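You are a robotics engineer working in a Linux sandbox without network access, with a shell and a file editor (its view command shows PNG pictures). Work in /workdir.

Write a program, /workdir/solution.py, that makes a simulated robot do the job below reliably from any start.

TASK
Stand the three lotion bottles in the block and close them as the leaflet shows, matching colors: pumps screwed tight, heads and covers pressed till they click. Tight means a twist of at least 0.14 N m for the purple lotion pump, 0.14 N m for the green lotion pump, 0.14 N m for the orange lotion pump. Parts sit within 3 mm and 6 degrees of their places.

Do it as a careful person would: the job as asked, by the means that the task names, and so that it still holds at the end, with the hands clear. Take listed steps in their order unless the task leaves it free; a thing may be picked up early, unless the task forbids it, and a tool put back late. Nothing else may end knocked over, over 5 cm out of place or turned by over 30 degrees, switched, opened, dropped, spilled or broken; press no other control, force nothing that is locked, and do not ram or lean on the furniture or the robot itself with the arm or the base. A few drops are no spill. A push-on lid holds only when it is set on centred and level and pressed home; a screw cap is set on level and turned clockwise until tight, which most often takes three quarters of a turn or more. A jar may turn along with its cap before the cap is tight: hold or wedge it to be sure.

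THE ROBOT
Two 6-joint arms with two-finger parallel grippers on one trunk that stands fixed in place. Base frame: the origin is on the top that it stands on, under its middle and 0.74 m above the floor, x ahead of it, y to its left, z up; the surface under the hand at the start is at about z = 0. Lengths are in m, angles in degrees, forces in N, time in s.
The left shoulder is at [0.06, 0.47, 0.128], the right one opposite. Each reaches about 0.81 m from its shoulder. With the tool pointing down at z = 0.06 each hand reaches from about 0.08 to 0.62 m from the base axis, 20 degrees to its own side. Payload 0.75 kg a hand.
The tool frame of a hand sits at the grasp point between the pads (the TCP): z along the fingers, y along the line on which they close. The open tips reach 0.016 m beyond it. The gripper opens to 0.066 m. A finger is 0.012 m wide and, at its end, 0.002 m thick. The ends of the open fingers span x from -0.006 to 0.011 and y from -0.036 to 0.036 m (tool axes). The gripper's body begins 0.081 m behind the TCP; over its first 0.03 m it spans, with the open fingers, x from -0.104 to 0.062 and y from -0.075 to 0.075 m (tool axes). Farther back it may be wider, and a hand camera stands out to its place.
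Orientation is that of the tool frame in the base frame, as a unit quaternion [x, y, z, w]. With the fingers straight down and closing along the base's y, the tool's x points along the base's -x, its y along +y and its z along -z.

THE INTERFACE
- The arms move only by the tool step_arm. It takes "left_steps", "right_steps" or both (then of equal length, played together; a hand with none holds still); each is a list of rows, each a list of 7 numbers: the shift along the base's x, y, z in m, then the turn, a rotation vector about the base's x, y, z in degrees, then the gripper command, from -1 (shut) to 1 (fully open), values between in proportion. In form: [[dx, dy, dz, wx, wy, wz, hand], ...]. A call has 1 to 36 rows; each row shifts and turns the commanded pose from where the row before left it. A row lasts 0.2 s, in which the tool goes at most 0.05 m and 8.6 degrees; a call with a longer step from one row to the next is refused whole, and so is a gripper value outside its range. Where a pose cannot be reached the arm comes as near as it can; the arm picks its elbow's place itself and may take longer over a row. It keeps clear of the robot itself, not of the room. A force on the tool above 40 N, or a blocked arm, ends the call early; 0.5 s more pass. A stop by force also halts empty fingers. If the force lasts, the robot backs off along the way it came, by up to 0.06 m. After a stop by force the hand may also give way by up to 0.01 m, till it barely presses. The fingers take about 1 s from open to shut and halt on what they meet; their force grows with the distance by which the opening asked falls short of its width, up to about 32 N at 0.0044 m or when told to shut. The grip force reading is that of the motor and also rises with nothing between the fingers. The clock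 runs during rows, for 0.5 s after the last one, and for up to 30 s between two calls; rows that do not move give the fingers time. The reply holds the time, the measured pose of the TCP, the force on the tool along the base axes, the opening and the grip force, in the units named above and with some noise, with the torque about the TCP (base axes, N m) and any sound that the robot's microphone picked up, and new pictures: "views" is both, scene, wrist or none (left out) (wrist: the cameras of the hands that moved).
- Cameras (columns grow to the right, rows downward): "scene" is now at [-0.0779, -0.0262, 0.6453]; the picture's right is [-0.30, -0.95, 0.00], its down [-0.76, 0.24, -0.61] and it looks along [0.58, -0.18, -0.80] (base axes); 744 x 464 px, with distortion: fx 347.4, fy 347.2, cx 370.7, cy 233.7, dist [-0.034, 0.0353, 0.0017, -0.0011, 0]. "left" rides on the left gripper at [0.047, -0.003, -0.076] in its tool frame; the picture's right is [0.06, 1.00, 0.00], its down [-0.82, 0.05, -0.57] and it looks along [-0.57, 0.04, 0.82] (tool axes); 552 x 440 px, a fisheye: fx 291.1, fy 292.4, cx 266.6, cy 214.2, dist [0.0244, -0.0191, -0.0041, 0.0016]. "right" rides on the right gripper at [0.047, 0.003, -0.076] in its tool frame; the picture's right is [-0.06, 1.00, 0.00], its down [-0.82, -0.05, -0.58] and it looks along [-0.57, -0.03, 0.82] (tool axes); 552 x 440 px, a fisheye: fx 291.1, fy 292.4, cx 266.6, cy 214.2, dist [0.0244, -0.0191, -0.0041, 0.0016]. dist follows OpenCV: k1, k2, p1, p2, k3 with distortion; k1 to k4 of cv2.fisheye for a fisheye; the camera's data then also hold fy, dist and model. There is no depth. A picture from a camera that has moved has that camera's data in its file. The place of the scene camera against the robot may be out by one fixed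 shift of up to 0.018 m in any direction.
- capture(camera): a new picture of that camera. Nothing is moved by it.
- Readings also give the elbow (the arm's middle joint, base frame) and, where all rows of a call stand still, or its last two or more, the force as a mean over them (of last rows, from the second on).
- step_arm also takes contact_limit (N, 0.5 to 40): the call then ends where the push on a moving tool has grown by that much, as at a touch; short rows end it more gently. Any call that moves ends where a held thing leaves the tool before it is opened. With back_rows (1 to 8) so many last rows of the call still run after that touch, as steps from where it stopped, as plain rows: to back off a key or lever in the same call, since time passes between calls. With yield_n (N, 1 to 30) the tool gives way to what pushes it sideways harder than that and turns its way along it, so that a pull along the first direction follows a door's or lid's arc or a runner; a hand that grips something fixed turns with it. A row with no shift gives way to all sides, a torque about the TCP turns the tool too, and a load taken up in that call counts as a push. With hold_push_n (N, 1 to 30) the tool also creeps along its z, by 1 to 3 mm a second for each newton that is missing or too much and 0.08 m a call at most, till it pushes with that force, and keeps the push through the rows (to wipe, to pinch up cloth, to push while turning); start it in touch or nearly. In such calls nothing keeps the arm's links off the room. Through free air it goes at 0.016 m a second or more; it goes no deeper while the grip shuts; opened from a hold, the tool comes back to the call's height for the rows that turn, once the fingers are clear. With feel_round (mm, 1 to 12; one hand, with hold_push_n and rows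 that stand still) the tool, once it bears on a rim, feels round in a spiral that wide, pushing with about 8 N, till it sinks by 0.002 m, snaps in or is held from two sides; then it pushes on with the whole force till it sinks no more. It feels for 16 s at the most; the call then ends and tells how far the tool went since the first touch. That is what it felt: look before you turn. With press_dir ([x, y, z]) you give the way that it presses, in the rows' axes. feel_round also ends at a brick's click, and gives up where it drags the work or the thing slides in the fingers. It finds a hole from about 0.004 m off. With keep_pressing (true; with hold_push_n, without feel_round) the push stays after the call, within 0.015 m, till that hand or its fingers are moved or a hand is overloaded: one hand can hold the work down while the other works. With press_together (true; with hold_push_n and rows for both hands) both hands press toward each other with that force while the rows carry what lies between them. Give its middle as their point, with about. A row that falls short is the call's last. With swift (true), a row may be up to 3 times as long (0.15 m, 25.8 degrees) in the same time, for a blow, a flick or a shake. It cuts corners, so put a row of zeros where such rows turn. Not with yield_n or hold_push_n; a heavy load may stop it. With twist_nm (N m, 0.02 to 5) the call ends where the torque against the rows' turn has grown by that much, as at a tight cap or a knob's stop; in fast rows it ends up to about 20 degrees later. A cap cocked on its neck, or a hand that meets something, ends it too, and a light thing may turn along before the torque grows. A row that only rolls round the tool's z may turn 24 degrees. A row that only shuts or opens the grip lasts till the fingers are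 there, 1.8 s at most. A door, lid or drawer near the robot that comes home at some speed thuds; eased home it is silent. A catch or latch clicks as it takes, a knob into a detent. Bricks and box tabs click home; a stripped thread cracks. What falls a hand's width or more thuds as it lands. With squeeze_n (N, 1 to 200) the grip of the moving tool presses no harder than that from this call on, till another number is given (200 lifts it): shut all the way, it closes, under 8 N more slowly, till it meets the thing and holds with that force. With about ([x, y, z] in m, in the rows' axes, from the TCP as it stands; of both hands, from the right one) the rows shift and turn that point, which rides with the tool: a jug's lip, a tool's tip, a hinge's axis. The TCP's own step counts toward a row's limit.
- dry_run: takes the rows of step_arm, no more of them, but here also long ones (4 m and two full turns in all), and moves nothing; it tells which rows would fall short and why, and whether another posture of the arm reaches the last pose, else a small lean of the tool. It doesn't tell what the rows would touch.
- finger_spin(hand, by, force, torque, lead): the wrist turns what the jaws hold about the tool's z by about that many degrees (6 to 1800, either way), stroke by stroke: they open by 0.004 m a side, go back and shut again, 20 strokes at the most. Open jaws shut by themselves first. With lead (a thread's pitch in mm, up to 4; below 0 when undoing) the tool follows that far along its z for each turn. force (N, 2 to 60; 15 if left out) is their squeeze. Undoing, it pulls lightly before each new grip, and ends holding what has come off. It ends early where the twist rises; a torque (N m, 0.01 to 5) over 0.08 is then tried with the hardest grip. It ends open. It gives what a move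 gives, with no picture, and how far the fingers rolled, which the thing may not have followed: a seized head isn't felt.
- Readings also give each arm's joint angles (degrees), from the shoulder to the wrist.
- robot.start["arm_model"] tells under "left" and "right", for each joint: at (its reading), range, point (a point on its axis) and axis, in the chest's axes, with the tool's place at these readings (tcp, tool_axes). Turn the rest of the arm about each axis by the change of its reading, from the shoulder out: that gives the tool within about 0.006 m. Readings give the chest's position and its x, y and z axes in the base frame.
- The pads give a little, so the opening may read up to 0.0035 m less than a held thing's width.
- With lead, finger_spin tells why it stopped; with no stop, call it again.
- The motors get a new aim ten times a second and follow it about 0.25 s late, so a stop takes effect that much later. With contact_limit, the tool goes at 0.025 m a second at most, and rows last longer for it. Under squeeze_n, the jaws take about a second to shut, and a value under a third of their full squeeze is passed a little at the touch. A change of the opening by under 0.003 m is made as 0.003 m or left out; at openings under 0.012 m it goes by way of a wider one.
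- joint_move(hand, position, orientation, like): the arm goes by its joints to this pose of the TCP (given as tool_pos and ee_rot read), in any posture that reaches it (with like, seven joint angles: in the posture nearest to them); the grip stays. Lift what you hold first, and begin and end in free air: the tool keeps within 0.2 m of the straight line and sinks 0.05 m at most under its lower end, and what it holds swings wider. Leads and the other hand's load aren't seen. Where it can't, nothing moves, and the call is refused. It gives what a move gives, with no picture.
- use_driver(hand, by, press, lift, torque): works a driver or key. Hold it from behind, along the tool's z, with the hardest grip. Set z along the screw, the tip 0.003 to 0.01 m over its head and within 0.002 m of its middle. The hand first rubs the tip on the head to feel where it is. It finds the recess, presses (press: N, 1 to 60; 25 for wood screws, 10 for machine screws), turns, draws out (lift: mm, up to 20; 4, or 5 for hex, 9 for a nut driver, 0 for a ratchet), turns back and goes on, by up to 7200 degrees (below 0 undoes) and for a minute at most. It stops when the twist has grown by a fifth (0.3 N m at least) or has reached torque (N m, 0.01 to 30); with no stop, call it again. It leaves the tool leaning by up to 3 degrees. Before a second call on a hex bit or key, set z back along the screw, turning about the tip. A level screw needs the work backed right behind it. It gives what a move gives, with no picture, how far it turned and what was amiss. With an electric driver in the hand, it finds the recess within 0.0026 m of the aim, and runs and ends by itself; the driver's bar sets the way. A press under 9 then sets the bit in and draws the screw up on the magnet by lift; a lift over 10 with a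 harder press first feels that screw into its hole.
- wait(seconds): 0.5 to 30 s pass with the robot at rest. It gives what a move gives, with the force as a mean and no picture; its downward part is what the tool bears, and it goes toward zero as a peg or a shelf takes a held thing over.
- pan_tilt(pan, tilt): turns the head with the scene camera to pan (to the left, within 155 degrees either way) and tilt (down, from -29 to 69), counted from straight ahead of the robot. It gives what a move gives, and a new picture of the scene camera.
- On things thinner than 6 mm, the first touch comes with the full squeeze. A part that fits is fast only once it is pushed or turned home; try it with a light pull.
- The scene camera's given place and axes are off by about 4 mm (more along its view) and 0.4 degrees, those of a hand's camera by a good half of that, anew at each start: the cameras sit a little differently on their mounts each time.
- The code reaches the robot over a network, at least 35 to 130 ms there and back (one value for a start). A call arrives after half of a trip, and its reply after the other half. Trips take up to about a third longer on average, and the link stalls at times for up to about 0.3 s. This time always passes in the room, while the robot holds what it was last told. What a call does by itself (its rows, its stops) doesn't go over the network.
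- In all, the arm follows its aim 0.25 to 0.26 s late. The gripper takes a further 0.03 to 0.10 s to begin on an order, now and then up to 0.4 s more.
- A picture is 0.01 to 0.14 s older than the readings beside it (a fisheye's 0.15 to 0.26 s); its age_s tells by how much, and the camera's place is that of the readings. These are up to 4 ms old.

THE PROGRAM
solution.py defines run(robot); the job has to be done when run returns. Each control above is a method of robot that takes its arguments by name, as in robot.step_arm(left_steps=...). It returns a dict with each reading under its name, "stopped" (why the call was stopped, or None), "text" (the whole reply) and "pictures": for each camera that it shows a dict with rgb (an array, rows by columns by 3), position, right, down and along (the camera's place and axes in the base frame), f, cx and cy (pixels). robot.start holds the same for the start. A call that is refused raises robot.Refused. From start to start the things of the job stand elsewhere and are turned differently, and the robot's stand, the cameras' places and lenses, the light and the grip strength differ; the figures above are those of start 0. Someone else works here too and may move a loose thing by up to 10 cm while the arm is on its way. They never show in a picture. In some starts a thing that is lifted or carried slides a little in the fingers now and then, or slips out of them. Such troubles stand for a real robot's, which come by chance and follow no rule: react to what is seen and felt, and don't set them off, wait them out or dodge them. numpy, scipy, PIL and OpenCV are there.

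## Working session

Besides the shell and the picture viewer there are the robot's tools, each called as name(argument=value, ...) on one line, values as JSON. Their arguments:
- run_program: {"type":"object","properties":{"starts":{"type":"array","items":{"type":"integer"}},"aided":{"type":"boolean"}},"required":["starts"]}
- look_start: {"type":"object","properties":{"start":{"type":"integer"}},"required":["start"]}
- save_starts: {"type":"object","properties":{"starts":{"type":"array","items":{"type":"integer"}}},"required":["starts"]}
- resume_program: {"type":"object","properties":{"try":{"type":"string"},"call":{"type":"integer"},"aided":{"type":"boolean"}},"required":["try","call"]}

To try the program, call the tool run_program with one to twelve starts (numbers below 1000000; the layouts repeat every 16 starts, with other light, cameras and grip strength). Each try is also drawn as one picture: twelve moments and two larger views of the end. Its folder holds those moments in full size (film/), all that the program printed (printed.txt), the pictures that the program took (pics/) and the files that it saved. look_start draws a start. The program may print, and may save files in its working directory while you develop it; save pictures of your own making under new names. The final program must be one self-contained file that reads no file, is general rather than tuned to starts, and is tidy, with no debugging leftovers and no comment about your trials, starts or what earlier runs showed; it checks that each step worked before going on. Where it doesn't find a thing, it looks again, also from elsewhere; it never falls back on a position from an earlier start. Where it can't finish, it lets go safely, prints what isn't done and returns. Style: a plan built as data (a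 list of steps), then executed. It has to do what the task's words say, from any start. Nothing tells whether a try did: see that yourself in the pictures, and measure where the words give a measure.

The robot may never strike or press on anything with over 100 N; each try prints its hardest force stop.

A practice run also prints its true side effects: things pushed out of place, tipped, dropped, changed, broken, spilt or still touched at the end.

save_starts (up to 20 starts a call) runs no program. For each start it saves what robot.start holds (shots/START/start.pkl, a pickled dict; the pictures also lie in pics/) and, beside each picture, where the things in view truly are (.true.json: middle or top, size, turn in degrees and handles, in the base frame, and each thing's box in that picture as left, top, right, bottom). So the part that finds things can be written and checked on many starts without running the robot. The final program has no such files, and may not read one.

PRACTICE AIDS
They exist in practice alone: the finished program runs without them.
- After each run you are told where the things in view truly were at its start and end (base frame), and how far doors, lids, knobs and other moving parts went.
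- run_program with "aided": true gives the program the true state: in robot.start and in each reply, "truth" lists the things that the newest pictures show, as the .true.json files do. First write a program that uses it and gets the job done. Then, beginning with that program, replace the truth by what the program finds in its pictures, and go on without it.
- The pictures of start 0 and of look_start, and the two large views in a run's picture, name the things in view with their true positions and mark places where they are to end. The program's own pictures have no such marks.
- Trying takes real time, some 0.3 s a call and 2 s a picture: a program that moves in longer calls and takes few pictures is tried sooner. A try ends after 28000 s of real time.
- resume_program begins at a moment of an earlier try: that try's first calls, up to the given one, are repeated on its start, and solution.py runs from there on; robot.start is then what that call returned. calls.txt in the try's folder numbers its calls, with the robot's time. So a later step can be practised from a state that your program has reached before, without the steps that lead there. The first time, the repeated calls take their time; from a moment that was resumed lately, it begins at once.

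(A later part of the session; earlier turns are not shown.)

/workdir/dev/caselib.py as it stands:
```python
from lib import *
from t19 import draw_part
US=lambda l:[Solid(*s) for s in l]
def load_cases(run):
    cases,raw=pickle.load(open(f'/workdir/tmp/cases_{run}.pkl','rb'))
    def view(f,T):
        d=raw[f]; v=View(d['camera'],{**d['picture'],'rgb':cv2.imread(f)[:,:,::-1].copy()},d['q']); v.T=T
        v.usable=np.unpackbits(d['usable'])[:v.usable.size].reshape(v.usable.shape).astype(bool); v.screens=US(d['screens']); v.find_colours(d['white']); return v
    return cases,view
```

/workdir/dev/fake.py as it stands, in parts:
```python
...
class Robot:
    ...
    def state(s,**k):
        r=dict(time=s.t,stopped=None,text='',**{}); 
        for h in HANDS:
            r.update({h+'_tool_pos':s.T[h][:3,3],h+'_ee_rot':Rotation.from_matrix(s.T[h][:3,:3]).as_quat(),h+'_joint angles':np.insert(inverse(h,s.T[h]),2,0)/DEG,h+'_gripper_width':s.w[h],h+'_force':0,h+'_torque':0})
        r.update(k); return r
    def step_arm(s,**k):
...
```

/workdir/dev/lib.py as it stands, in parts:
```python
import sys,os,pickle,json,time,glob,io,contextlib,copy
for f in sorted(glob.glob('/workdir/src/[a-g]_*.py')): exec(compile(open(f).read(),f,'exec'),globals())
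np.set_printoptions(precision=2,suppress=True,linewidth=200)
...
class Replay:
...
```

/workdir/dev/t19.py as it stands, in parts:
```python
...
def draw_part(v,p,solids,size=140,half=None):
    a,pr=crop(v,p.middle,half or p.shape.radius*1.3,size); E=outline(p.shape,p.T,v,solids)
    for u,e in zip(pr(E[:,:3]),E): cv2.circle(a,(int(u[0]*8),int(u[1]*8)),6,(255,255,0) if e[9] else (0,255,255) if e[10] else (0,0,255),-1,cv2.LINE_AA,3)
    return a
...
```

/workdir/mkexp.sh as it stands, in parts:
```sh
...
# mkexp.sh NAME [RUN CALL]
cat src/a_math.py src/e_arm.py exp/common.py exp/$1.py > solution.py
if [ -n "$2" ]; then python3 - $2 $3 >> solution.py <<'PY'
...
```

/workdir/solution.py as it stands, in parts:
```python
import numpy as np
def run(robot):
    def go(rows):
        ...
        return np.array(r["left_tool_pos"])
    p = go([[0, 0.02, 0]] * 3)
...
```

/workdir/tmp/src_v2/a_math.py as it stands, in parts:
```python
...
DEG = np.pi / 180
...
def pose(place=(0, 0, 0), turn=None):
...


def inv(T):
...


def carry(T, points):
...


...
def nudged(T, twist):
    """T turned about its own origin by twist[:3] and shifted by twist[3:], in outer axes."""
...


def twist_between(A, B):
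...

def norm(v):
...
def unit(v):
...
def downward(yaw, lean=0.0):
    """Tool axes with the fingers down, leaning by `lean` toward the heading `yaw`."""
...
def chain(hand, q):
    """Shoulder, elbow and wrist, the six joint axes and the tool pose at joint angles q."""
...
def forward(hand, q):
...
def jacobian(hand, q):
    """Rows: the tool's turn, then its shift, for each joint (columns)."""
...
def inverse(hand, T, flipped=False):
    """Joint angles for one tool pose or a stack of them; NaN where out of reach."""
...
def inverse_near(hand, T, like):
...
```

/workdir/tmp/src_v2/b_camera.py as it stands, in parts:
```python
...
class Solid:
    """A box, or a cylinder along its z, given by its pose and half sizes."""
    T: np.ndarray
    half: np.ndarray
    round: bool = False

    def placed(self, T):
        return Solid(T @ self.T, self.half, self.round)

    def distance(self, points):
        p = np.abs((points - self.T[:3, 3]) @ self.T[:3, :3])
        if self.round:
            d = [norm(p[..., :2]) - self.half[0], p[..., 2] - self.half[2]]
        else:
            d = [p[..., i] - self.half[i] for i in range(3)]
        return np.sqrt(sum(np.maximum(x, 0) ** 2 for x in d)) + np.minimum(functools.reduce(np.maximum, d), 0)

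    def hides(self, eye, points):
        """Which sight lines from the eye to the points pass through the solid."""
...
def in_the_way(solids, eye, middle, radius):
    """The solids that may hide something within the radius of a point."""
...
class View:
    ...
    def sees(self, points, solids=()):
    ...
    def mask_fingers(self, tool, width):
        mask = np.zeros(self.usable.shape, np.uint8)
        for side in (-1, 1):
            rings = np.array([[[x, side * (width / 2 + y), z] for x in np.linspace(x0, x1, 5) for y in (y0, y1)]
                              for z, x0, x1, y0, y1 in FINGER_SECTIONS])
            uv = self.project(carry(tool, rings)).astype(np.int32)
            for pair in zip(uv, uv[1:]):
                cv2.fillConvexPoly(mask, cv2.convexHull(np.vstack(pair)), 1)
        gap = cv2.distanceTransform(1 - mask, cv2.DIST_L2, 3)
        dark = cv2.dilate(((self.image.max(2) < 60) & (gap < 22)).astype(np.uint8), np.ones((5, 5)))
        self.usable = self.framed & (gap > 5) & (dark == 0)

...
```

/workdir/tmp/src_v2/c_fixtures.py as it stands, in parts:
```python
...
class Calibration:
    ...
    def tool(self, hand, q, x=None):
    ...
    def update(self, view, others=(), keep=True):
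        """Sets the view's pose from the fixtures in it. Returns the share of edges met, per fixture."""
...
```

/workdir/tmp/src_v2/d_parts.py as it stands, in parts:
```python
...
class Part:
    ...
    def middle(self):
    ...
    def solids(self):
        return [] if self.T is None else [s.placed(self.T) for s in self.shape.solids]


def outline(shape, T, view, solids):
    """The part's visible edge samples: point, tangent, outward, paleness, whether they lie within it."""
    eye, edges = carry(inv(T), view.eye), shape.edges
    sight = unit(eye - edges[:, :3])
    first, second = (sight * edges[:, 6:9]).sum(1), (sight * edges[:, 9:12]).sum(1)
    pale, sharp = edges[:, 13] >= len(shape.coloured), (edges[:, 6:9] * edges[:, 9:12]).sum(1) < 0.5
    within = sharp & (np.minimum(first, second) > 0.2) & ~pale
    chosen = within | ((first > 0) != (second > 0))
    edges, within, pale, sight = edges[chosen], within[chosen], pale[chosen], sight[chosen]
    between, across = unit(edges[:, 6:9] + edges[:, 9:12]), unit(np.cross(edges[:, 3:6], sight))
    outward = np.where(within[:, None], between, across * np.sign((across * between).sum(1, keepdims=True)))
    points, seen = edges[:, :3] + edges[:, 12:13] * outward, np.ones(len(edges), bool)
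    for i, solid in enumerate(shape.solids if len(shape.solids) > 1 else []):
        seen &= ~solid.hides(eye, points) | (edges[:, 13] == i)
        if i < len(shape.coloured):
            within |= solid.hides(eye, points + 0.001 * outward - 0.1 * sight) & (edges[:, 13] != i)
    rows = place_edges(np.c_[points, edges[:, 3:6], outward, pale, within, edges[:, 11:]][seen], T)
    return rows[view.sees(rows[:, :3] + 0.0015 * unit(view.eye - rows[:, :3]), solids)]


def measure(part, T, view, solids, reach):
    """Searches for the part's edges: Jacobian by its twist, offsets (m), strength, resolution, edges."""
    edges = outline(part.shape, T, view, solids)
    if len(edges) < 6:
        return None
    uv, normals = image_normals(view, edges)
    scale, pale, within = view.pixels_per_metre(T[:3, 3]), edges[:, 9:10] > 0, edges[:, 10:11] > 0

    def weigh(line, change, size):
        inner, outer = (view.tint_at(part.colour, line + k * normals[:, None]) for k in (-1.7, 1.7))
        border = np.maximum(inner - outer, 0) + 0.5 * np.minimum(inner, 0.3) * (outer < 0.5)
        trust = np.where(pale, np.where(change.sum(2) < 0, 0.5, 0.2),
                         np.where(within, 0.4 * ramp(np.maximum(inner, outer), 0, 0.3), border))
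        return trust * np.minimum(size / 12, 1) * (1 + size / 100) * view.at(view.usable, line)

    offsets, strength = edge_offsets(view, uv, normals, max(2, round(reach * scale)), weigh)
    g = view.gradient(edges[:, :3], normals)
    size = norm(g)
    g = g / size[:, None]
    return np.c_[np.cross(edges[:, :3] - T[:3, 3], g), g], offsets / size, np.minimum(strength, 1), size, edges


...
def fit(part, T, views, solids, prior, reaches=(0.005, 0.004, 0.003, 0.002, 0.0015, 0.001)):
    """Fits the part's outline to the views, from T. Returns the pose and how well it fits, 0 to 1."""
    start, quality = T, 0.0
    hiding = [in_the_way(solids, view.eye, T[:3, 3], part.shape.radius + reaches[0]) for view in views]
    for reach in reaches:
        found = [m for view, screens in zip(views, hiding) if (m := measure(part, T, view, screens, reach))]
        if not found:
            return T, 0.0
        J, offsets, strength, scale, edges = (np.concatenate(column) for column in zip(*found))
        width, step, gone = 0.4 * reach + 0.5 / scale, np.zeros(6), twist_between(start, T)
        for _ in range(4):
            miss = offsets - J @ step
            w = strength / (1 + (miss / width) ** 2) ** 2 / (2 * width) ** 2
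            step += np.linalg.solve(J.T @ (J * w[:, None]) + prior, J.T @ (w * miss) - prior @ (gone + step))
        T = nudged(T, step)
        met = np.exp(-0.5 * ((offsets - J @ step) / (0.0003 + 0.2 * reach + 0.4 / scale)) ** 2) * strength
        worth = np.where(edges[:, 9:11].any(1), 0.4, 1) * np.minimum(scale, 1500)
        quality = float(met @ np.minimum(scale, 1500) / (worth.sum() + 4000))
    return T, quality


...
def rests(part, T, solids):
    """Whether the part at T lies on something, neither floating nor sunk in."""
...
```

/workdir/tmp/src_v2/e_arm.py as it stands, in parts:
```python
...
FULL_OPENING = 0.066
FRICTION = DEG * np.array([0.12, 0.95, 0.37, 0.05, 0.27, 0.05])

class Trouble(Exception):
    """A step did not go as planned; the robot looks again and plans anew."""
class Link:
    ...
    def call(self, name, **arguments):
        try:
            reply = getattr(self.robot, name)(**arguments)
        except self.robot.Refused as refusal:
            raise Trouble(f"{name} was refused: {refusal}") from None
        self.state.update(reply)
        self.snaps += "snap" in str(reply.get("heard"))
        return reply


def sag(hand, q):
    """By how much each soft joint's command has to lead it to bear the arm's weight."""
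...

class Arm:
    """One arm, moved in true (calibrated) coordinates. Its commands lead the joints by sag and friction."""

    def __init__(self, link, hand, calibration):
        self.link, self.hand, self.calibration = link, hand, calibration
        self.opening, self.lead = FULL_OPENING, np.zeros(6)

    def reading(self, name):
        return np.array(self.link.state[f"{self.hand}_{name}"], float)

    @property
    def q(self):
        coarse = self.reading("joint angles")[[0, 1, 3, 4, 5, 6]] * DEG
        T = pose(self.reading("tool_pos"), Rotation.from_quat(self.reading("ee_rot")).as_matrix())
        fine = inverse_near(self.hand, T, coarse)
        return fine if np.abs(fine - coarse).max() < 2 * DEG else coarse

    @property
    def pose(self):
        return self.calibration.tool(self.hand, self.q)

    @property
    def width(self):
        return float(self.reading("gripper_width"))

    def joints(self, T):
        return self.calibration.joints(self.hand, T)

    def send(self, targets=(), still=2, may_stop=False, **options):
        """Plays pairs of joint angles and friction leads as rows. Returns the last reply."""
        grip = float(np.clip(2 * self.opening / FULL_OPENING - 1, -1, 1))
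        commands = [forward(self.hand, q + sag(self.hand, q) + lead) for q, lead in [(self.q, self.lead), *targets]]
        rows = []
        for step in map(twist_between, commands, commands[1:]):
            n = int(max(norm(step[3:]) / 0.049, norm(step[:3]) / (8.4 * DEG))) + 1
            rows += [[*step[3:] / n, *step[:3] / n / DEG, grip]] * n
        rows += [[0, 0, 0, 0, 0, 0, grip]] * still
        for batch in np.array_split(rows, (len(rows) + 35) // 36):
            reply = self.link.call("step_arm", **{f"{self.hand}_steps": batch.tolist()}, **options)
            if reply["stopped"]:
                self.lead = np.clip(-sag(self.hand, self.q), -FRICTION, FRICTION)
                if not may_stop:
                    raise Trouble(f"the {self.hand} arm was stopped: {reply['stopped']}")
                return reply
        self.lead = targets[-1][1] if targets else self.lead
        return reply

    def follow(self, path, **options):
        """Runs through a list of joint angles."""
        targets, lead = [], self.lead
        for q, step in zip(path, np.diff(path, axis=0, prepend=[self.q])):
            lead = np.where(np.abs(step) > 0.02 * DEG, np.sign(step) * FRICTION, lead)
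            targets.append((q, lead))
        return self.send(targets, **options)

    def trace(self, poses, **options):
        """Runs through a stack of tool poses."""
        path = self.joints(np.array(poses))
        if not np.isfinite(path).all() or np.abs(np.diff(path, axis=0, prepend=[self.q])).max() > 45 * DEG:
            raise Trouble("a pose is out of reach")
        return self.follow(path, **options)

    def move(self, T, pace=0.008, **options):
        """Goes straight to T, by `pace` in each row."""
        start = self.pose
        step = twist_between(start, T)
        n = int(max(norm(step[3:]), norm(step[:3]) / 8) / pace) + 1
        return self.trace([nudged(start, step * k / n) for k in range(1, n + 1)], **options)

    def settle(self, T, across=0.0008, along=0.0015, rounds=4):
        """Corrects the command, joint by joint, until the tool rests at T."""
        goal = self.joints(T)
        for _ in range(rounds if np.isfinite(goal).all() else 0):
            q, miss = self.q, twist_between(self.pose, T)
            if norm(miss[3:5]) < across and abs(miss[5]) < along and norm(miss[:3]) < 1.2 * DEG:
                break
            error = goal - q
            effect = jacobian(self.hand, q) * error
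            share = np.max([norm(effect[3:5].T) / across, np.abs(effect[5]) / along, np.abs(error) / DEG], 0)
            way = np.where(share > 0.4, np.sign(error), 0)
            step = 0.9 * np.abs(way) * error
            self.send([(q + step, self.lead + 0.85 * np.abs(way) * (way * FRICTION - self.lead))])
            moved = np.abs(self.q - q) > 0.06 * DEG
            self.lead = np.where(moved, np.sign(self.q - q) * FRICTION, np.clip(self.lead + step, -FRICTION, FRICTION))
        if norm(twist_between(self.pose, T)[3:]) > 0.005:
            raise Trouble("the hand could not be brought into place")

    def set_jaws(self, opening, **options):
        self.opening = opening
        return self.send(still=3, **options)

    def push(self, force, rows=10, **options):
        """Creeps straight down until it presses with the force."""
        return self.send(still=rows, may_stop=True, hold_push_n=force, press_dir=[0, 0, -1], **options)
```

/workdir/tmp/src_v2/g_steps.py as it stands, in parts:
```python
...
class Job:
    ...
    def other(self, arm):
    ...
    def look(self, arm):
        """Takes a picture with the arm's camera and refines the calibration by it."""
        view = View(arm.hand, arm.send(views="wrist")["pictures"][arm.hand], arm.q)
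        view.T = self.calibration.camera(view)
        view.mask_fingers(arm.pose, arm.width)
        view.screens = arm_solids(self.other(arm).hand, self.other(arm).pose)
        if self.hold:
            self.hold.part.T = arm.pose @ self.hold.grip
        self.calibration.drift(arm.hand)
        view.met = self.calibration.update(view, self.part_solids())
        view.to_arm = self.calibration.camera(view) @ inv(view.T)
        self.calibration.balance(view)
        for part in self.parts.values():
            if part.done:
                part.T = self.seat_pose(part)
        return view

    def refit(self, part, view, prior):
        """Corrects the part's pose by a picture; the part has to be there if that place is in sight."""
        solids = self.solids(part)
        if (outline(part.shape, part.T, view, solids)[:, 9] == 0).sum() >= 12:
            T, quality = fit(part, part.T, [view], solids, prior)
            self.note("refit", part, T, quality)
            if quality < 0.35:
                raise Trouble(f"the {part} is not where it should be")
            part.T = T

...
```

View /workdir/tmp/m1.png

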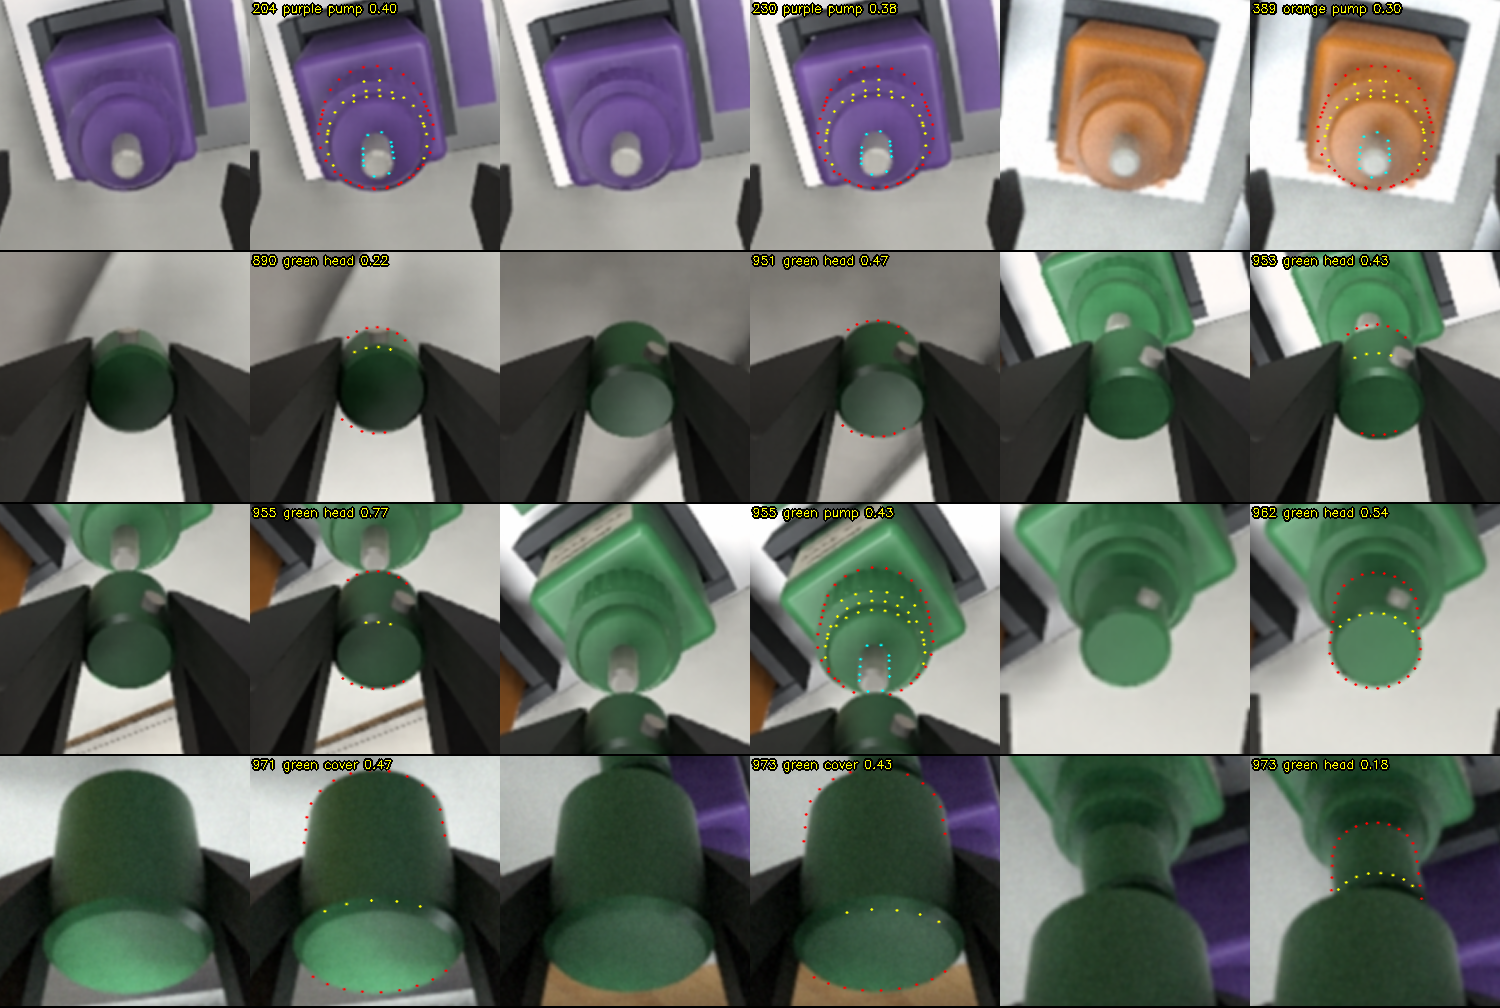

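```bash
cd /workdir && cat src/a_math.py > solution.py && cat >> solution.py <<'E'
def run(robot):
    h="left"; S={}
    def P(r): return pose(r[h+'_tool_pos'],Rotation.from_quat(r[h+'_ee_rot']).as_matrix())
    def go(rows,**k):
        r = robot.step_arm(left_steps=[[*w, -1] for w in rows] + [[0, 0, 0, 0, 0, 0, -1]] * 3,**k); S['r']=r; return r
    def show(tag,r):
        q=inverse(h,P(r)); print(tag,np.round(P(r)[:3,3]*1e3,1).tolist(),np.round(q/DEG,1)[[1,2,4]].tolist(),r.get(h+'_mean force'),r[h+'_torque'],(r['stopped'] or '')[:40])
    def to(T):
        for _ in range(2):
            s=twist_between(P(S['r']),T); n=int(max(norm(s[3:])/.03,norm(s[:3])/DEG/6))+1; go([[*s[3:]/n,*s[:3]/n/DEG]]*n)
    go([])
    for lean in (0,45):
        R=downward(-80*DEG,lean*DEG)
        to(pose((0.14,0.13,0.2),R)); to(pose((0.14,0.13,0.045),R))
        for k in range(30):
            r=go([[0,0,-.003,0,0,0]])
            if r[h+'_mean force'][2]>3 or k%3==0: show('down%d'%k,r)
            if r[h+'_mean force'][2]>17: break
        for k in range(5): show('up',go([[0,0,.004,0,0,0]]))
        go([[0,0,.01,0,0,0]]); show('above',go([[0,0,-.004,0,0,0]]))
        show('push',go([[0]*6]*9,hold_push_n=14,press_dir=[0,0,-1])); show('still',go([]))
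        for k in range(5): show('up',go([[0,0,.004,0,0,0]]))
        go([[0,0,.03,0,0,0]]*3)
E
```

```text
(no output)
```

run_program(starts=[13], aided=true)

```text
start 13: the program ran to its end; ended at 93 s after 60 calls; force stops 0; side effects: none; picture: runs/022_start13/film.png
truly, at the start (base frame, m): capping block middle [0.316, 0.075, 0.027], turned -89.0 degrees; purple lotion bottle middle [0.433, 0.201, 0.053], turned 82.0 degrees; green lotion bottle middle [0.226, 0.248, 0.053], turned 79.0 degrees; orange lotion bottle middle [0.337, 0.264, 0.053], turned -160.0 degrees; purple lotion pump middle [0.168, -0.184, 0.025], turned -129.0 degrees; purple pump head middle [0.23, 0.074, 0.019], turned 78.0 degrees; purple pump cover middle [0.448, -0.219, 0.027], turned 76.0 degrees; green lotion pump middle [0.407, 0.057, 0.025], turned -169.0 degrees; green pump head middle [0.179, 0.324, 0.019], turned -148.0 degrees; green pump cover middle [0.311, -0.227, 0.028], turned -104.0 degrees; orange lotion pump middle [0.336, -0.11, 0.066], turned -90.0 degrees; orange pump head middle [0.195, -0.017, 0.019], turned 73.0 degrees; orange pump cover middle [0.176, -0.294, 0.018], turned 4.0 degrees; pump rack middle [0.336, -0.11, 0.043], turned -90.0 degrees; white prep board middle [0.326, 0.09, 0.005], turned -90.0 degrees; capping leaflet middle [0.593, 0.09, 0.133], turned -90.0 degrees
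truly, at the end (base frame, m): capping block middle [0.316, 0.075, 0.027], turned -89.0 degrees; purple lotion bottle middle [0.433, 0.201, 0.053], turned 82.0 degrees; green lotion bottle middle [0.226, 0.248, 0.053], turned 79.0 degrees; orange lotion bottle middle [0.337, 0.264, 0.053], turned -160.0 degrees; purple lotion pump middle [0.168, -0.184, 0.025], turned -129.0 degrees; purple pump head middle [0.23, 0.074, 0.019], turned 78.0 degrees; purple pump cover middle [0.448, -0.219, 0.027], turned 76.0 degrees; green lotion pump middle [0.407, 0.057, 0.025], turned -169.0 degrees; green pump head middle [0.179, 0.324, 0.019], turned -148.0 degrees; green pump cover middle [0.311, -0.227, 0.028], turned -104.0 degrees; orange lotion pump middle [0.336, -0.11, 0.066], turned -90.0 degrees; orange pump head middle [0.195, -0.017, 0.019], turned 73.0 degrees; orange pump cover middle [0.176, -0.294, 0.018], turned 4.0 degrees; white prep board middle [0.326, 0.09, 0.005], turned -90.0 degrees; pump rack middle [0.336, -0.11, 0.043], turned -90.0 degrees; guest towel middle [0.296, -0.403, 0.019], its own corners [[0.24, -0.294, 0.003], [0.224, -0.432, 0.019], [0.186, -0.512, 0.007], [0.314, -0.306, 0.05]], 33% lying open
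 [139.0, 135.3, 14.5] [11.9, 118.7, 50.8] [-0.23, 1.05, -1.79] [-0.13, -0.01, -0.01] 
up [138.5, 136.4, 15.5] [11.9, 118.4, 51.6] [-0.07, 0.52, -2.97] [-0.09, -0.1, -0.03] 
above [138.7, 135.4, 25.6] [10.6, 117.9, 53.0] [0.03, 0.82, -0.98] [0.15, 0.0, -0.01] 
push [140.3, 130.1, 13.9] [11.8, 118.9, 48.8] [0.29, 3.29, 11.87] [0.3, 0.08, 0.0] 
still [140.3, 130.1, 13.9] [11.8, 118.9, 48.8] [0.34, 5.38, 17.8] [0.28, 0.07, 0.01] 
up [140.3, 130.0, 13.9] [11.8, 118.9, 48.8] [0.86, 0.57, 10.34] [0.05, 0.0, 0.0] 
up [139.7, 131.6, 14.2] [11.8, 118.8, 49.4] [-0.4, 1.42, 0.48] [-0.13, -0.06, -0.04] 
up [139.0, 133.9, 14.1] [11.8, 118.8, 50.1] [-0.3, 1.67, -1.15] [-0.15, -0.05, 0.02] 
up [138.3, 135.8, 14.7] [11.8, 118.7, 51.0] [-0.28, 1.34, -2.06] [-0.1, -0.05, -0.03] 
up [138.1, 137.0, 16.0] [11.7, 118.6, 51.5] [-0.12, 0.19, -3.08] [-0.11, -0.05, -0.01] 
down0 [137.9, 132.6, 39.1] [-3.7, 150.1, 11.4] [0.02, 1.8, 1.92] [0.14, -0.02, 0.01] 
down3 [137.9, 129.9, 31.9] [-1.5, 150.1, 13.8] [0.03, -0.1, 2.46] [0.18, -0.03, -0.03] 
down6 [136.4, 129.1, 23.5] [0.6, 150.5, 16.4] [0.88, -0.73, 2.55] [0.15, 0.03, -0.03] 
down7 [136.3, 129.5, 22.3] [1.0, 150.8, 17.2] [0.3, 2.59, 6.39] [0.18, 0.0, -0.02] 
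down8 [136.5, 129.1, 22.3] [1.2, 151.0, 18.2] [-2.2, 10.98, 16.65] [0.32, 0.03, 0.05] 
down9 [137.1, 128.8, 22.2] [1.4, 151.2, 19.3] [-1.38, 17.56, 23.82] [0.41, -0.05, 0.0] 
up [136.6, 128.6, 22.3] [1.4, 151.1, 19.0] [-2.06, 7.65, 15.61] [-0.03, -0.01, 0.05] 
up [136.3, 128.2, 22.5] [1.2, 150.8, 17.9] [1.65, -3.81, 3.62] [-0.28, -0.05, -0.05] 
up [135.4, 130.8, 22.4] [0.6, 150.7, 16.3] [1.22, -2.71, -0.27] [-0.17, -0.02, -0.01] 
up [134.7, 133.0, 22.5] [-0.0, 150.7, 14.8] [0.83, -1.93, -2.6] [-0.11, 0.0, -0.04] 
up [134.2, 134.4, 24.8] [-0.9, 150.7, 13.6] [0.21, -0.46, -3.67] [-0.11, -0.04, -0.06] 
above [135.8, 133.0, 34.9] [-3.0, 150.2, 11.7] [0.06, 0.7, 0.26] [0.15, 0.0, -0.02] 
push [137.7, 127.1, 22.5] [1.6, 150.8, 18.8] [-0.62, 7.74, 13.62] [0.4, 0.0, -0.01] 
still [137.7, 127.1, 22.5] [1.6, 150.9, 19.2] [-1.52, 14.77, 23.11] [0.35, 0.02, 0.02] 
up [137.3, 127.0, 22.5] [1.6, 150.8, 18.8] [0.51, 5.91, 14.16] [-0.1, -0.04, -0.04] 
up [137.3, 126.6, 22.4] [1.5, 150.4, 17.8] [0.91, -3.5, 3.44] [-0.26, -0.07, -0.01] 
up [136.5, 128.3, 22.4] [1.0, 150.3, 16.5] [0.17, -3.25, 0.25] [-0.23, -0.02, -0.01] 
up [135.8, 130.6, 22.3] [0.5, 150.3, 15.1] [-0.01, -2.52, -2.36] [-0.14, -0.01, 0.02] 
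up [136.0, 132.2, 25.0] [-0.5, 150.3, 13.8] [0.29, -1.72, -3.46] [-0.14, -0.02, -0.02]
```

```bash
cd /workdir && python3 - <<'E'
import re
def sub(f,a,b,n=1):
    s=open('src/'+f).read(); assert s.count(a)>=1,(f,a); assert n==0 or s.count(a)==n,(f,a,s.count(a)); open('src/'+f,'w').write(s.replace(a,b))
# ---- arm
s=open('src/e_arm.py').read()
head=s[:s.index('class Arm:')]
head=head.replace("FRICTION = DEG * np.array([0.12, 0.95, 0.37, 0.05, 0.27, 0.05])",
"""FRICTION = DEG * np.array([0.06, 0.9, 0.35, 0.05, 0.2, 0.05])  # by how much a moving joint trails its command
SLACK = DEG * np.array([0.4, 1.2, 0.65, 1.5, 1.7, 1.5])  # that lag for each N m which the readings show
STIFFNESS = 2500  # N / m, of the hand against what it presses on""")
head=head.replace("        self.state.update(reply)\n","        self.state = {key: value for key, value in self.state.items() if \"mean\" not in key} | reply\n")
arm='''class Arm:
    """One arm, moved in true (calibrated) coordinates. Its commands lead the joints by sag and friction."""

    def __init__(self, link, hand, calibration):
        self.link, self.hand, self.calibration = link, hand, calibration
        self.opening = FULL_OPENING

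    def reading(self, name):
        return np.array(self.link.state[f"{self.hand}_{name}"], float)

    @property
    def q(self):
        coarse = self.reading("joint angles")[[0, 1, 3, 4, 5, 6]] * DEG
        T = pose(self.reading("tool_pos"), Rotation.from_quat(self.reading("ee_rot")).as_matrix())
        fine = inverse_near(self.hand, T, coarse)
        return fine if np.abs(fine - coarse).max() < 2 * DEG else coarse

    @property
    def pose(self):
        return self.calibration.tool(self.hand, self.q)

    @property
    def width(self):
        return float(self.reading("gripper_width"))

    def joints(self, T):
        return self.calibration.joints(self.hand, T)

    def lead(self):
        """By how much the command now leads each joint against its friction."""
        if f"{self.hand}_mean force" not in self.link.state:
            self.play()
        points, axes, _ = chain(self.hand, self.q)
        torques = np.cross(axes, points[3] - points) @ self.reading("mean force") + axes @ self.reading("torque")
        return np.clip(-SLACK * torques, -1.15 * FRICTION, 1.15 * FRICTION)

    def play(self, twists=(), still=3, may_stop=False, **options):
        """Moves the command by the twists, then rests. Returns the last reply."""
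        grip, rows = float(np.clip(2 * self.opening / FULL_OPENING - 1, -1, 1)), []
        for step in twists:
            n = int(max(norm(step[3:]) / 0.049, norm(step[:3]) / (8.4 * DEG))) + 1
            rows += [[*step[3:] / n, *step[:3] / n / DEG, grip]] * n
        rows += [[0, 0, 0, 0, 0, 0, grip]] * still
        for batch in np.array_split(rows, (len(rows) + 35) // 36):
            reply = self.link.call("step_arm", **{f"{self.hand}_steps": batch.tolist()}, **options)
            if reply["stopped"] and not may_stop:
                raise Trouble(f"the {self.hand} arm was stopped: {reply['stopped']}")
            if reply["stopped"]:
                break
        return reply

    def send(self, targets, **options):
        """Commands pairs of joint angles and friction leads, one after the other."""
        lead = self.lead()
        commands = [forward(self.hand, q + sag(self.hand, q) + by) for q, by in [(self.q, lead), *targets]]
        return self.play(map(twist_between, commands, commands[1:]), **options)

    def follow(self, path, **options):
        """Runs through a list of joint angles."""
        targets, lead = [], self.lead()
        for q, step in zip(path, np.diff(path, axis=0, prepend=[self.q])):
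            lead = np.where(np.abs(step) > 0.02 * DEG, np.sign(step) * FRICTION, lead)
            targets.append((q, lead))
        return self.send(targets, **options)

    def trace(self, poses, **options):
        """Runs through a stack of tool poses."""
        path = self.joints(np.array(poses))
        if not np.isfinite(path).all() or np.abs(np.diff(path, axis=0, prepend=[self.q])).max() > 45 * DEG:
            raise Trouble("a pose is out of reach")
        return self.follow(path, **options)

    def move(self, T, pace=0.008, **options):
        """Goes straight to T, by `pace` in each row."""
        start = self.pose
        step = twist_between(start, T)
        n = int(max(norm(step[3:]), norm(step[:3]) / 8) / pace) + 1
        return self.trace([nudged(start, step * k / n) for k in range(1, n + 1)], **options)

    def settle(self, T, across=0.0008, along=0.0015, rounds=5):
        """Corrects the command, joint by joint, until the tool rests at T."""
        goal = self.joints(T)
        for _ in range(rounds if np.isfinite(goal).all() else 0):
            lead, q, miss = self.lead(), self.q, twist_between(self.pose, T)
            if norm(miss[3:5]) < across and abs(miss[5]) < along and norm(miss[:3]) < 1.2 * DEG:
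                break
            error = goal - q
            effect = jacobian(self.hand, q) * error
            share = np.max([norm(effect[3:5].T) / across, np.abs(effect[5]) / along, np.abs(error) / DEG], 0)
            self.send([(np.where(share > 0.4, q + 0.9 * error, q),
                        np.where(share > 0.4, 0.95 * np.sign(error) * FRICTION, 0.7 * lead))])
        if norm(twist_between(self.pose, T)[3:]) > 0.005:
            raise Trouble("the hand could not be brought into place")

    def set_jaws(self, opening, **options):
        self.opening = opening
        return self.play(**options)

    def push(self, force, rows=10, **options):
        """Creeps straight down until it presses with the force, then takes the load off again."""
        reply = self.play(still=rows, may_stop=True, hold_push_n=force, press_dir=[0, 0, -1], **options)
        self.play(may_stop=True)
        load = self.link.state.get(f"{self.hand}_mean force", 0 * Z)[2]
        if load > 5:
            self.play([np.r_[0 * Z, (load - 3) / STIFFNESS * Z]])
        return reply
'''
open('src/e_arm.py','w').write(head+arm)
sub('g_steps.py','arm.send(views="wrist")','arm.play(still=2, views="wrist")')
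# ---- colours of solids
sub('a_math.py','''    round: bool = False

    def placed(self, T):
        return Solid(T @ self.T, self.half, self.round)''','''    round: bool = False
    colour: str = None

    def placed(self, T, colour=None):
        return Solid(T @ self.T, self.half, self.round, colour)''')
sub('d_parts.py','''        return [] if self.T is None else [s.placed(self.T) for s in self.shape.solids]
''','''        if self.T is None:
            return []
        return [s.placed(self.T, self.colour) for s in self.shape.coloured] + [s.placed(self.T) for s in self.shape.pale]
''')
sub('d_parts.py','''def outline(shape, T, view, solids):
    """The part's visible edge samples: point, tangent, outward, paleness, whether they lie within it."""
    eye, edges = carry(inv(T), view.eye), shape.edges''','''def outline(part, T, view, solids):
    """The part's visible edge samples: point, tangent, outward, paleness, whether its colour is on both sides."""
    shape, eye, edges = part.shape, carry(inv(T), view.eye), part.shape.edges''')
sub('d_parts.py','''    return rows[view.sees(rows[:, :3] + 0.0015 * unit(view.eye - rows[:, :3]), solids)]
''','''    rows = rows[view.sees(rows[:, :3] + 0.0015 * unit(view.eye - rows[:, :3]), solids)]
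    beyond = rows[:, :3] + 0.001 * rows[:, 6:9]
    for solid in (s for s in solids if s.colour == part.colour):
        rows[solid.hides(view.eye, 2 * beyond - view.eye), 10] = 1
    return rows
''')
sub('d_parts.py','edges = outline(part.shape, T, view, solids)','edges = outline(part, T, view, solids)')
sub('d_parts.py','''    hiding = [in_the_way(solids, view.eye, T[:3, 3], part.shape.radius + reaches[0]) for view in views]
''','''    alike = [s for s in solids if s.colour == part.colour and s.distance(T[:3, 3]) < 0.12]
    others = [s for s in solids if s.colour != part.colour]
    hiding = [alike + in_the_way(others, view.eye, T[:3, 3], part.shape.radius + reaches[0]) for view in views]
''')
sub('b_camera.py','''        dark = cv2.dilate(((self.image.max(2) < 60) & (gap < 22)).astype(np.uint8), np.ones((5, 5)))
''','''        black = (self.image.max(2) < 60) & (np.ptp(self.image, 2) < 14) & (gap < 22)
        dark = cv2.dilate(black.astype(np.uint8), np.ones((5, 5)))
''')
sub('g_steps.py','outline(part.shape, part.T, view, solids)','outline(part, part.T, view, solids)')
s=open('dev/t19.py').read(); open('dev/t19.py','w').write(s.replace('outline(p.shape,p.T','outline(p,p.T'))
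E
cd dev; cat > t38.py <<'E'
from caselib import *
cases,view=load_cases('020_start13'); seen=set()
for c in cases:
    if (c['call'],c['kind'],c['colour']) in seen: continue
    seen.add((c['call'],c['kind'],c['colour']))
    p=Part(c['colour'],c['kind'],c['T'])
    if c['what']=='confirm' and (c['call'] not in(314,1025) or p.middle[2]<.05): continue
    vs=[view(*x) for x in c['views']]
    if c['what']!='confirm':
        r=Replay.__new__(Replay); w=pickle.load(open('/workdir/runs/020_start13/log.pkl','rb'))[c['call']][2][vs[0].camera+'_gripper_width']; T=vs[0].T; vs[0].mask_fingers(c['tool'],w)
    sol=[s for s in US(c['solids']) if not s.round and s.half[2]!=.035]+[s for col,k,T in c['parts'] if (col,k)!=(p.colour,p.kind) for s in Part(col,k,T).solids]
    T,q=fit(p,c['T'],vs,sol,c['prior']); e=twist_between(c['T'],T); print(c['call'],c['what'],p,'%.2f -> %.2f'%(c['result'][1],q),e[3:]*1e3,e[:3]/DEG)
E
python3 t38.py
```

```text
49 refit purple bottle 0.60 -> 0.60 [-0.31  0.41 -0.2 ] [-0.01 -0.03 -0.24]
55 check_hold purple bottle 0.51 -> 0.51 [ 0.21  0.45 -0.04] [-0.7   0.33 -0.05]
58 check_hold purple bottle 0.47 -> 0.47 [0.55 0.88 0.49] [-0.48  0.64 -0.06]
68 refit purple bottle 0.60 -> 0.60 [ 0.57 -0.01  0.34] [-0.02  0.41 -0.21]
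70 refit orange bottle 0.60 -> 0.60 [ 0.32 -0.04 -0.28] [ 0.03 -0.13  0.82]
76 check_hold orange bottle 0.44 -> 0.44 [ 0.8  -0.03  0.24] [-0.22  0.83  0.01]
78 check_hold orange bottle 0.66 -> 0.66 [ 0.99 -0.27 -0.3 ] [0.52 0.81 0.15]
87 refit orange bottle 0.66 -> 0.66 [ 0.31 -0.61 -0.08] [0.24 0.41 0.05]
89 refit green bottle 0.66 -> 0.66 [ 0.23 -0.04 -0.21] [ 0.04 -0.07 -0.49]
97 check_hold green bottle 0.53 -> 0.53 [0.26 0.43 0.31] [-0.2   0.34 -0.2 ]
100 check_hold green bottle 0.64 -> 0.64 [ 1.88  0.32 -0.53] [-0.22 -0.95  0.01]
108 refit green bottle 0.71 -> 0.71 [ 0.28 -0.63 -0.26] [ 0.15  0.07 -0.1 ]
112 refit orange pump 0.65 -> 0.65 [ 0.06 -0.06  0.18] [-0.02  0.01 -0.26]
118 check_hold orange pump 0.45 -> 0.42 [ 0.41  0.63 -2.79] [-1.46  1.32  0.01]
120 check_hold orange pump 0.52 -> 0.52 [-0.11  0.26  0.54] [ 0.02 -0.89 -0.01]
120 refit orange bottle 0.67 -> 0.67 [ 0.33 -0.62 -0.01] [ 0.06  0.04 -0.01]
128 refit orange pump 0.39 -> 0.39 [ 0.09 -0.07  1.56] [ 0.19 -0.13 -0.01]
130 refit orange pump 0.25 -> 0.25 [0.   1.43 0.01] [-0.   -0.01  0.04]
180 refit purple pump 0.79 -> 0.79 [-0.21  0.43 -0.09] [-0.2  -0.22  0.13]
188 check_hold purple pump 0.75 -> 0.75 [-0.15  0.3  -1.37] [-0.4  -0.5   0.15]
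190 check_hold purple pump 0.48 -> 0.48 [-0.33 -0.57  0.26] [-0.25  0.03  0.  ]
190 refit purple bottle 0.75 -> 0.75 [0.22 0.28 0.09] [-0.05  0.02 -0.  ]
201 refit purple pump 0.64 -> 0.64 [0.1  0.02 0.42] [-0.46  0.1  -0.  ]
204 refit purple pump 0.40 -> 0.40 [0.37 0.75 0.07] [ 0.04  0.01 -0.03]
230 refit purple pump 0.38 -> 0.38 [-0.01  0.08  1.47] [0.03 0.01 0.  ]
233 refit green pump 0.78 -> 0.78 [ 1.76 -0.17  0.  ] [ 0.61  0.13 -0.34]
239 check_hold green pump 0.81 -> 0.81 [ 0.76 -0.92  0.13] [ 1.75  0.3  -0.03]
241 check_hold green pump 0.66 -> 0.66 [ 0.02 -0.25 -0.38] [0.37 0.09 0.  ]
241 refit green bottle 0.72 -> 0.72 [ 0.35 -0.79 -0.01] [0.02 0.04 0.01]
249 refit green pump 0.51 -> 0.51 [ 0.05 -0.23 -0.17] [ 0.18  0.06 -0.01]
252 refit green pump 0.45 -> 0.45 [-0.32  0.68  0.08] [ 0.03 -0.04 -0.02]
314 confirm purple bottle 0.62 -> 0.62 [0.11 0.41 0.16] [ 0.63 -0.92 -0.92]
314 confirm green bottle 0.54 -> 0.54 [0.55 0.74 0.16] [ 0.73 -2.21  1.27]
314 confirm orange bottle 0.72 -> 0.72 [0.89 0.34 0.13] [-0.3   0.3   0.21]
314 confirm purple pump 0.46 -> 0.46 [-0.04  0.14  0.73] [-0.23  0.32 -0.03]
314 confirm green pump 0.52 -> 0.52 [-1.93 -2.9  -1.37] [ 0.05 -0.03 -0.57]
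314 confirm orange pump 0.59 -> 0.59 [-0.39 -2.49  0.  ] [-0.06 -0.44  0.05]
361 refit green pump 0.42 -> 0.42 [-0.13  0.42  0.06] [ 0.03 -0.05 -0.02]
385 refit green pump 0.35 -> 0.35 [-0.02  0.01  0.35] [ 0.05 -0.04 -0.  ]
389 refit orange pump 0.30 -> 0.30 [-0.69 -0.35 -0.01] [-0.01 -0.02 -0.01]
488 refit orange pump 0.29 -> 0.29 [-0.67 -0.23 -0.03] [-0.01 -0.02 -0.1 ]
583 refit orange pump 0.37 -> 0.37 [-0.38  0.26 -0.01] [-0.04  0.01 -0.01]
692 refit orange pump 0.30 -> 0.30 [-0.47 -0.19  0.01] [-0.02 -0.02  0.05]
788 refit orange pump 0.38 -> 0.38 [-0.65  0.26  0.04] [0.   0.   0.04]
885 refit green head 0.75 -> 0.75 [-0.13 -0.04 -0.08] [-0.03 -0.02 -0.09]
890 check_hold green head 0.22 -> 0.21 [ 1.35 -2.74  0.84] [-1.1  -0.55 -0.02]
944 refit green head 0.68 -> 0.68 [ 0.47  0.14 -0.04] [-0.03  0.01 -0.08]
951 check_hold green head 0.47 -> 0.47 [0.13 0.18 0.14] [ 0.   -0.02 -0.  ]
953 check_hold green head 0.43 -> 0.46 [ 0.74 -0.2   0.33] [0.47 1.19 0.  ]
955 check_hold green head 0.77 -> 0.77 [-0.11  0.38  0.16] [ 0.2   0.28 -0.  ]
955 refit green pump 0.43 -> 0.43 [ 0.18 -0.38  0.06] [ 0.02  0.   -0.  ]
962 refit green head 0.54 -> 0.54 [ 0.06  0.05 -0.54] [-0.    0.15 -0.01]
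965 refit green cover 0.57 -> 0.57 [0.18 0.13 0.11] [ 0.08 -0.02  0.02]
971 check_hold green cover 0.47 -> 0.47 [-0.16 -0.07  0.55] [-3.41  0.77 -0.03]
973 check_hold green cover 0.43 -> 0.43 [ 0.06  0.52 -0.21] [ 1.05 -0.28  0.01]
973 refit green head 0.18 -> 0.18 [-0.04  0.05  0.01] [-0. -0.  0.]
1025 confirm purple bottle 0.53 -> 0.53 [0.31 0.38 0.73] [ 0.65 -1.26 -0.34]
1025 confirm green bottle 0.57 -> 0.57 [ 1.21 -0.4   0.37] [ 0.51 -2.05  1.44]
1025 confirm orange bottle 0.73 -> 0.73 [0.77 0.12 0.11] [-0.16  0.3  -0.5 ]
1025 confirm green pump 0.47 -> 0.47 [ 0.27 -0.72  0.08] [ 0.98 -0.49 -0.1 ]
1025 confirm orange pump 0.56 -> 0.56 [-0.19  0.18  0.21] [ 0.76  0.38 -0.53]
1025 confirm green head 0.59 -> 0.59 [-0.13 -0.31 -0.04] [-4.19 -3.56 -0.15]Traceback (most recent call last):
  File "<stdin>", line 122, in <module>
  File "<stdin>", line 3, in sub
AssertionError: ('a_math.py', '    round: bool = False\n\n    def placed(self, T):\n        return Solid(T @ self.T, self.half, self.round)')
```

```bash
cd /workdir && cat > dev/ed.py <<'E'
import glob
def sub(a,b,n=1):
    """replace text in whichever source file holds it"""
    fs=[f for f in sorted(glob.glob('/workdir/src/[a-g]_*.py')) if a in open(f).read()]
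    total=sum(open(f).read().count(a) for f in fs)
    assert total and (n==0 or total==n),(total,a)
    for f in fs: s=open(f).read(); open(f,'w').write(s.replace(a,b))
def between(a,z,b):
    """replace from the start of a up to (not including) z"""
    fs=[f for f in sorted(glob.glob('/workdir/src/[a-g]_*.py')) if a in open(f).read()]; assert len(fs)==1,(fs,a)
    s=open(fs[0]).read(); assert s.count(a)==1,a; i=s.index(a); j=s.index(z,i+1) if z else len(s); open(fs[0],'w').write(s[:i]+b+s[j:])
E
cd dev; python3 - <<'E'
from ed import *
sub('''    round: bool = False

    def placed(self, T):
        return Solid(T @ self.T, self.half, self.round)''','''    round: bool = False
    colour: str = None

    def placed(self, T, colour=None):
        return Solid(T @ self.T, self.half, self.round, colour)''')
sub('''        return [] if self.T is None else [s.placed(self.T) for s in self.shape.solids]
''','''        if self.T is None:
            return []
        return [s.placed(self.T, self.colour) for s in self.shape.coloured] + [s.placed(self.T) for s in self.shape.pale]
''')
sub('''def outline(shape, T, view, solids):
    """The part's visible edge samples: point, tangent, outward, paleness, whether they lie within it."""
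    eye, edges = carry(inv(T), view.eye), shape.edges''','''def outline(part, T, view, solids):
    """The part's visible edge samples: point, tangent, outward, paleness, whether its colour is on both sides."""
    shape, eye, edges = part.shape, carry(inv(T), view.eye), part.shape.edges''')
sub('''    return rows[view.sees(rows[:, :3] + 0.0015 * unit(view.eye - rows[:, :3]), solids)]
''','''    rows = rows[view.sees(rows[:, :3] + 0.0015 * unit(view.eye - rows[:, :3]), solids)]
    beyond = rows[:, :3] + 0.001 * rows[:, 6:9]
    for solid in (s for s in solids if s.colour == part.colour):
        rows[solid.hides(view.eye, 2 * beyond - view.eye), 10] = 1
    return rows
''')
sub('edges = outline(part.shape, T, view, solids)','edges = outline(part, T, view, solids)')
sub('''    hiding = [in_the_way(solids, view.eye, T[:3, 3], part.shape.radius + reaches[0]) for view in views]
''','''    alike = [s for s in solids if s.colour == part.colour and s.distance(T[:3, 3]) < 0.12]
    others = [s for s in solids if s.colour != part.colour]
    hiding = [alike + in_the_way(others, view.eye, T[:3, 3], part.shape.radius + reaches[0]) for view in views]
''')
sub('''        dark = cv2.dilate(((self.image.max(2) < 60) & (gap < 22)).astype(np.uint8), np.ones((5, 5)))
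''','''        black = (self.image.max(2) < 60) & (np.ptp(self.image, 2) < 14) & (gap < 22)
        dark = cv2.dilate(black.astype(np.uint8), np.ones((5, 5)))
''')
sub('outline(part.shape, part.T, view, solids)','outline(part, part.T, view, solids)')
s=open('t19.py').read(); open('t19.py','w').write(s.replace('outline(p.shape,p.T','outline(p,p.T'))
E
python3 t38.py | awk '{ if ($5!=$7) print }'
```

```text
55 check_hold purple bottle 0.51 -> 0.52 [ 0.22  0.46 -0.07] [-0.73  0.34 -0.12]
78 check_hold orange bottle 0.66 -> 0.64 [ 0.99 -0.28 -0.32] [0.49 0.82 0.11]
97 check_hold green bottle 0.53 -> 0.54 [0.28 0.44 0.33] [-0.21  0.28 -0.2 ]
100 check_hold green bottle 0.64 -> 0.65 [ 1.96  0.3  -0.46] [-0.08 -0.71 -0.03]
118 check_hold orange pump 0.45 -> 0.42 [ 0.41  0.63 -2.79] [-1.46  1.32  0.01]
120 check_hold orange pump 0.52 -> 0.59 [-0.13  0.27  0.52] [ 0.01 -0.84 -0.01]
120 refit orange bottle 0.67 -> 0.59 [ 0.31 -0.62 -0.02] [ 0.06  0.04 -0.01]
128 refit orange pump 0.39 -> 0.62 [ 0.1  -0.16  1.52] [ 0.04 -0.11 -0.02]
130 refit orange pump 0.25 -> 0.46 [ 0.61 -0.12 -0.09] [-0.03  0.01 -0.12]
190 check_hold purple pump 0.48 -> 0.54 [-0.28 -0.31  0.18] [-0.19 -0.05  0.  ]
201 refit purple pump 0.64 -> 0.80 [0.12 0.1  0.48] [-0.39  0.1  -0.01]
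204 refit purple pump 0.40 -> 0.61 [0.38 0.69 0.11] [ 0.02  0.01 -0.05]
230 refit purple pump 0.38 -> 0.65 [-0.01  0.02  1.55] [ 0.    0.01 -0.  ]
239 check_hold green pump 0.81 -> 0.80 [ 0.79 -0.92  0.17] [ 1.79  0.31 -0.05]
241 check_hold green pump 0.66 -> 0.68 [ 0.05 -0.23 -0.49] [0.36 0.1  0.  ]
249 refit green pump 0.51 -> 0.69 [ 0.06 -0.22 -0.15] [ 0.16  0.03 -0.01]
252 refit green pump 0.45 -> 0.64 [-0.37  0.65  0.09] [ 0.03 -0.02  0.03]
314 confirm purple pump 0.46 -> 0.70 [0.   0.16 0.69] [-0.13  0.31  0.02]
314 confirm green pump 0.52 -> 0.72 [-1.97 -2.9  -1.36] [ 0.08  0.07 -0.54]
314 confirm orange pump 0.59 -> 0.78 [-0.43 -2.43  0.14] [ 0.07 -0.32  0.19]
361 refit green pump 0.42 -> 0.63 [-0.24  0.36  0.07] [ 0.02 -0.01 -0.02]
385 refit green pump 0.35 -> 0.62 [-0.04 -0.06  0.44] [ 0.01 -0.02 -0.  ]
389 refit orange pump 0.30 -> 0.44 [-0.66 -0.33  0.01] [-0.01 -0.02  0.01]
488 refit orange pump 0.29 -> 0.47 [-0.66 -0.19 -0.  ] [ 0.   -0.02 -0.09]
583 refit orange pump 0.37 -> 0.56 [-0.38  0.23 -0.01] [-0.04  0.02 -0.03]
692 refit orange pump 0.30 -> 0.46 [-0.5  -0.19  0.01] [-0.01 -0.01  0.03]
788 refit orange pump 0.38 -> 0.57 [-0.61  0.24  0.07] [ 0.   -0.01  0.08]
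890 check_hold green head 0.22 -> 0.20 [ 1.36 -2.76  0.84] [-1.3  -0.64 -0.02]
951 check_hold green head 0.47 -> 0.52 [0.23 0.11 0.04] [-0.05 -0.07 -0.  ]
953 check_hold green head 0.43 -> 0.63 [ 0.79 -0.11  0.14] [0.41 1.08 0.  ]
955 check_hold green head 0.77 -> 0.79 [-0.14  0.39  0.19] [ 0.2   0.28 -0.  ]
955 refit green pump 0.43 -> 0.68 [ 0.12 -0.36  0.07] [ 0.02  0.01 -0.  ]
962 refit green head 0.54 -> 0.75 [ 0.09  0.05 -0.54] [ 0.    0.1  -0.01]
973 check_hold green cover 0.43 -> 0.48 [-0.03  0.43 -0.11] [ 0.35 -0.02  0.01]
973 refit green head 0.18 -> 0.35 [-0.03  0.03  0.01] [-0. -0.  0.]
1025 confirm green pump 0.47 -> 0.73 [ 0.18 -0.78  0.02] [ 0.85 -0.05  0.32]
1025 confirm orange pump 0.56 -> 0.75 [-0.17  0.2   0.2 ] [ 0.75  0.24 -0.41]
1025 confirm green head 0.59 -> 0.78 [-0.11 -0.25 -0.02] [-3.76 -3.61 -0.23]
```

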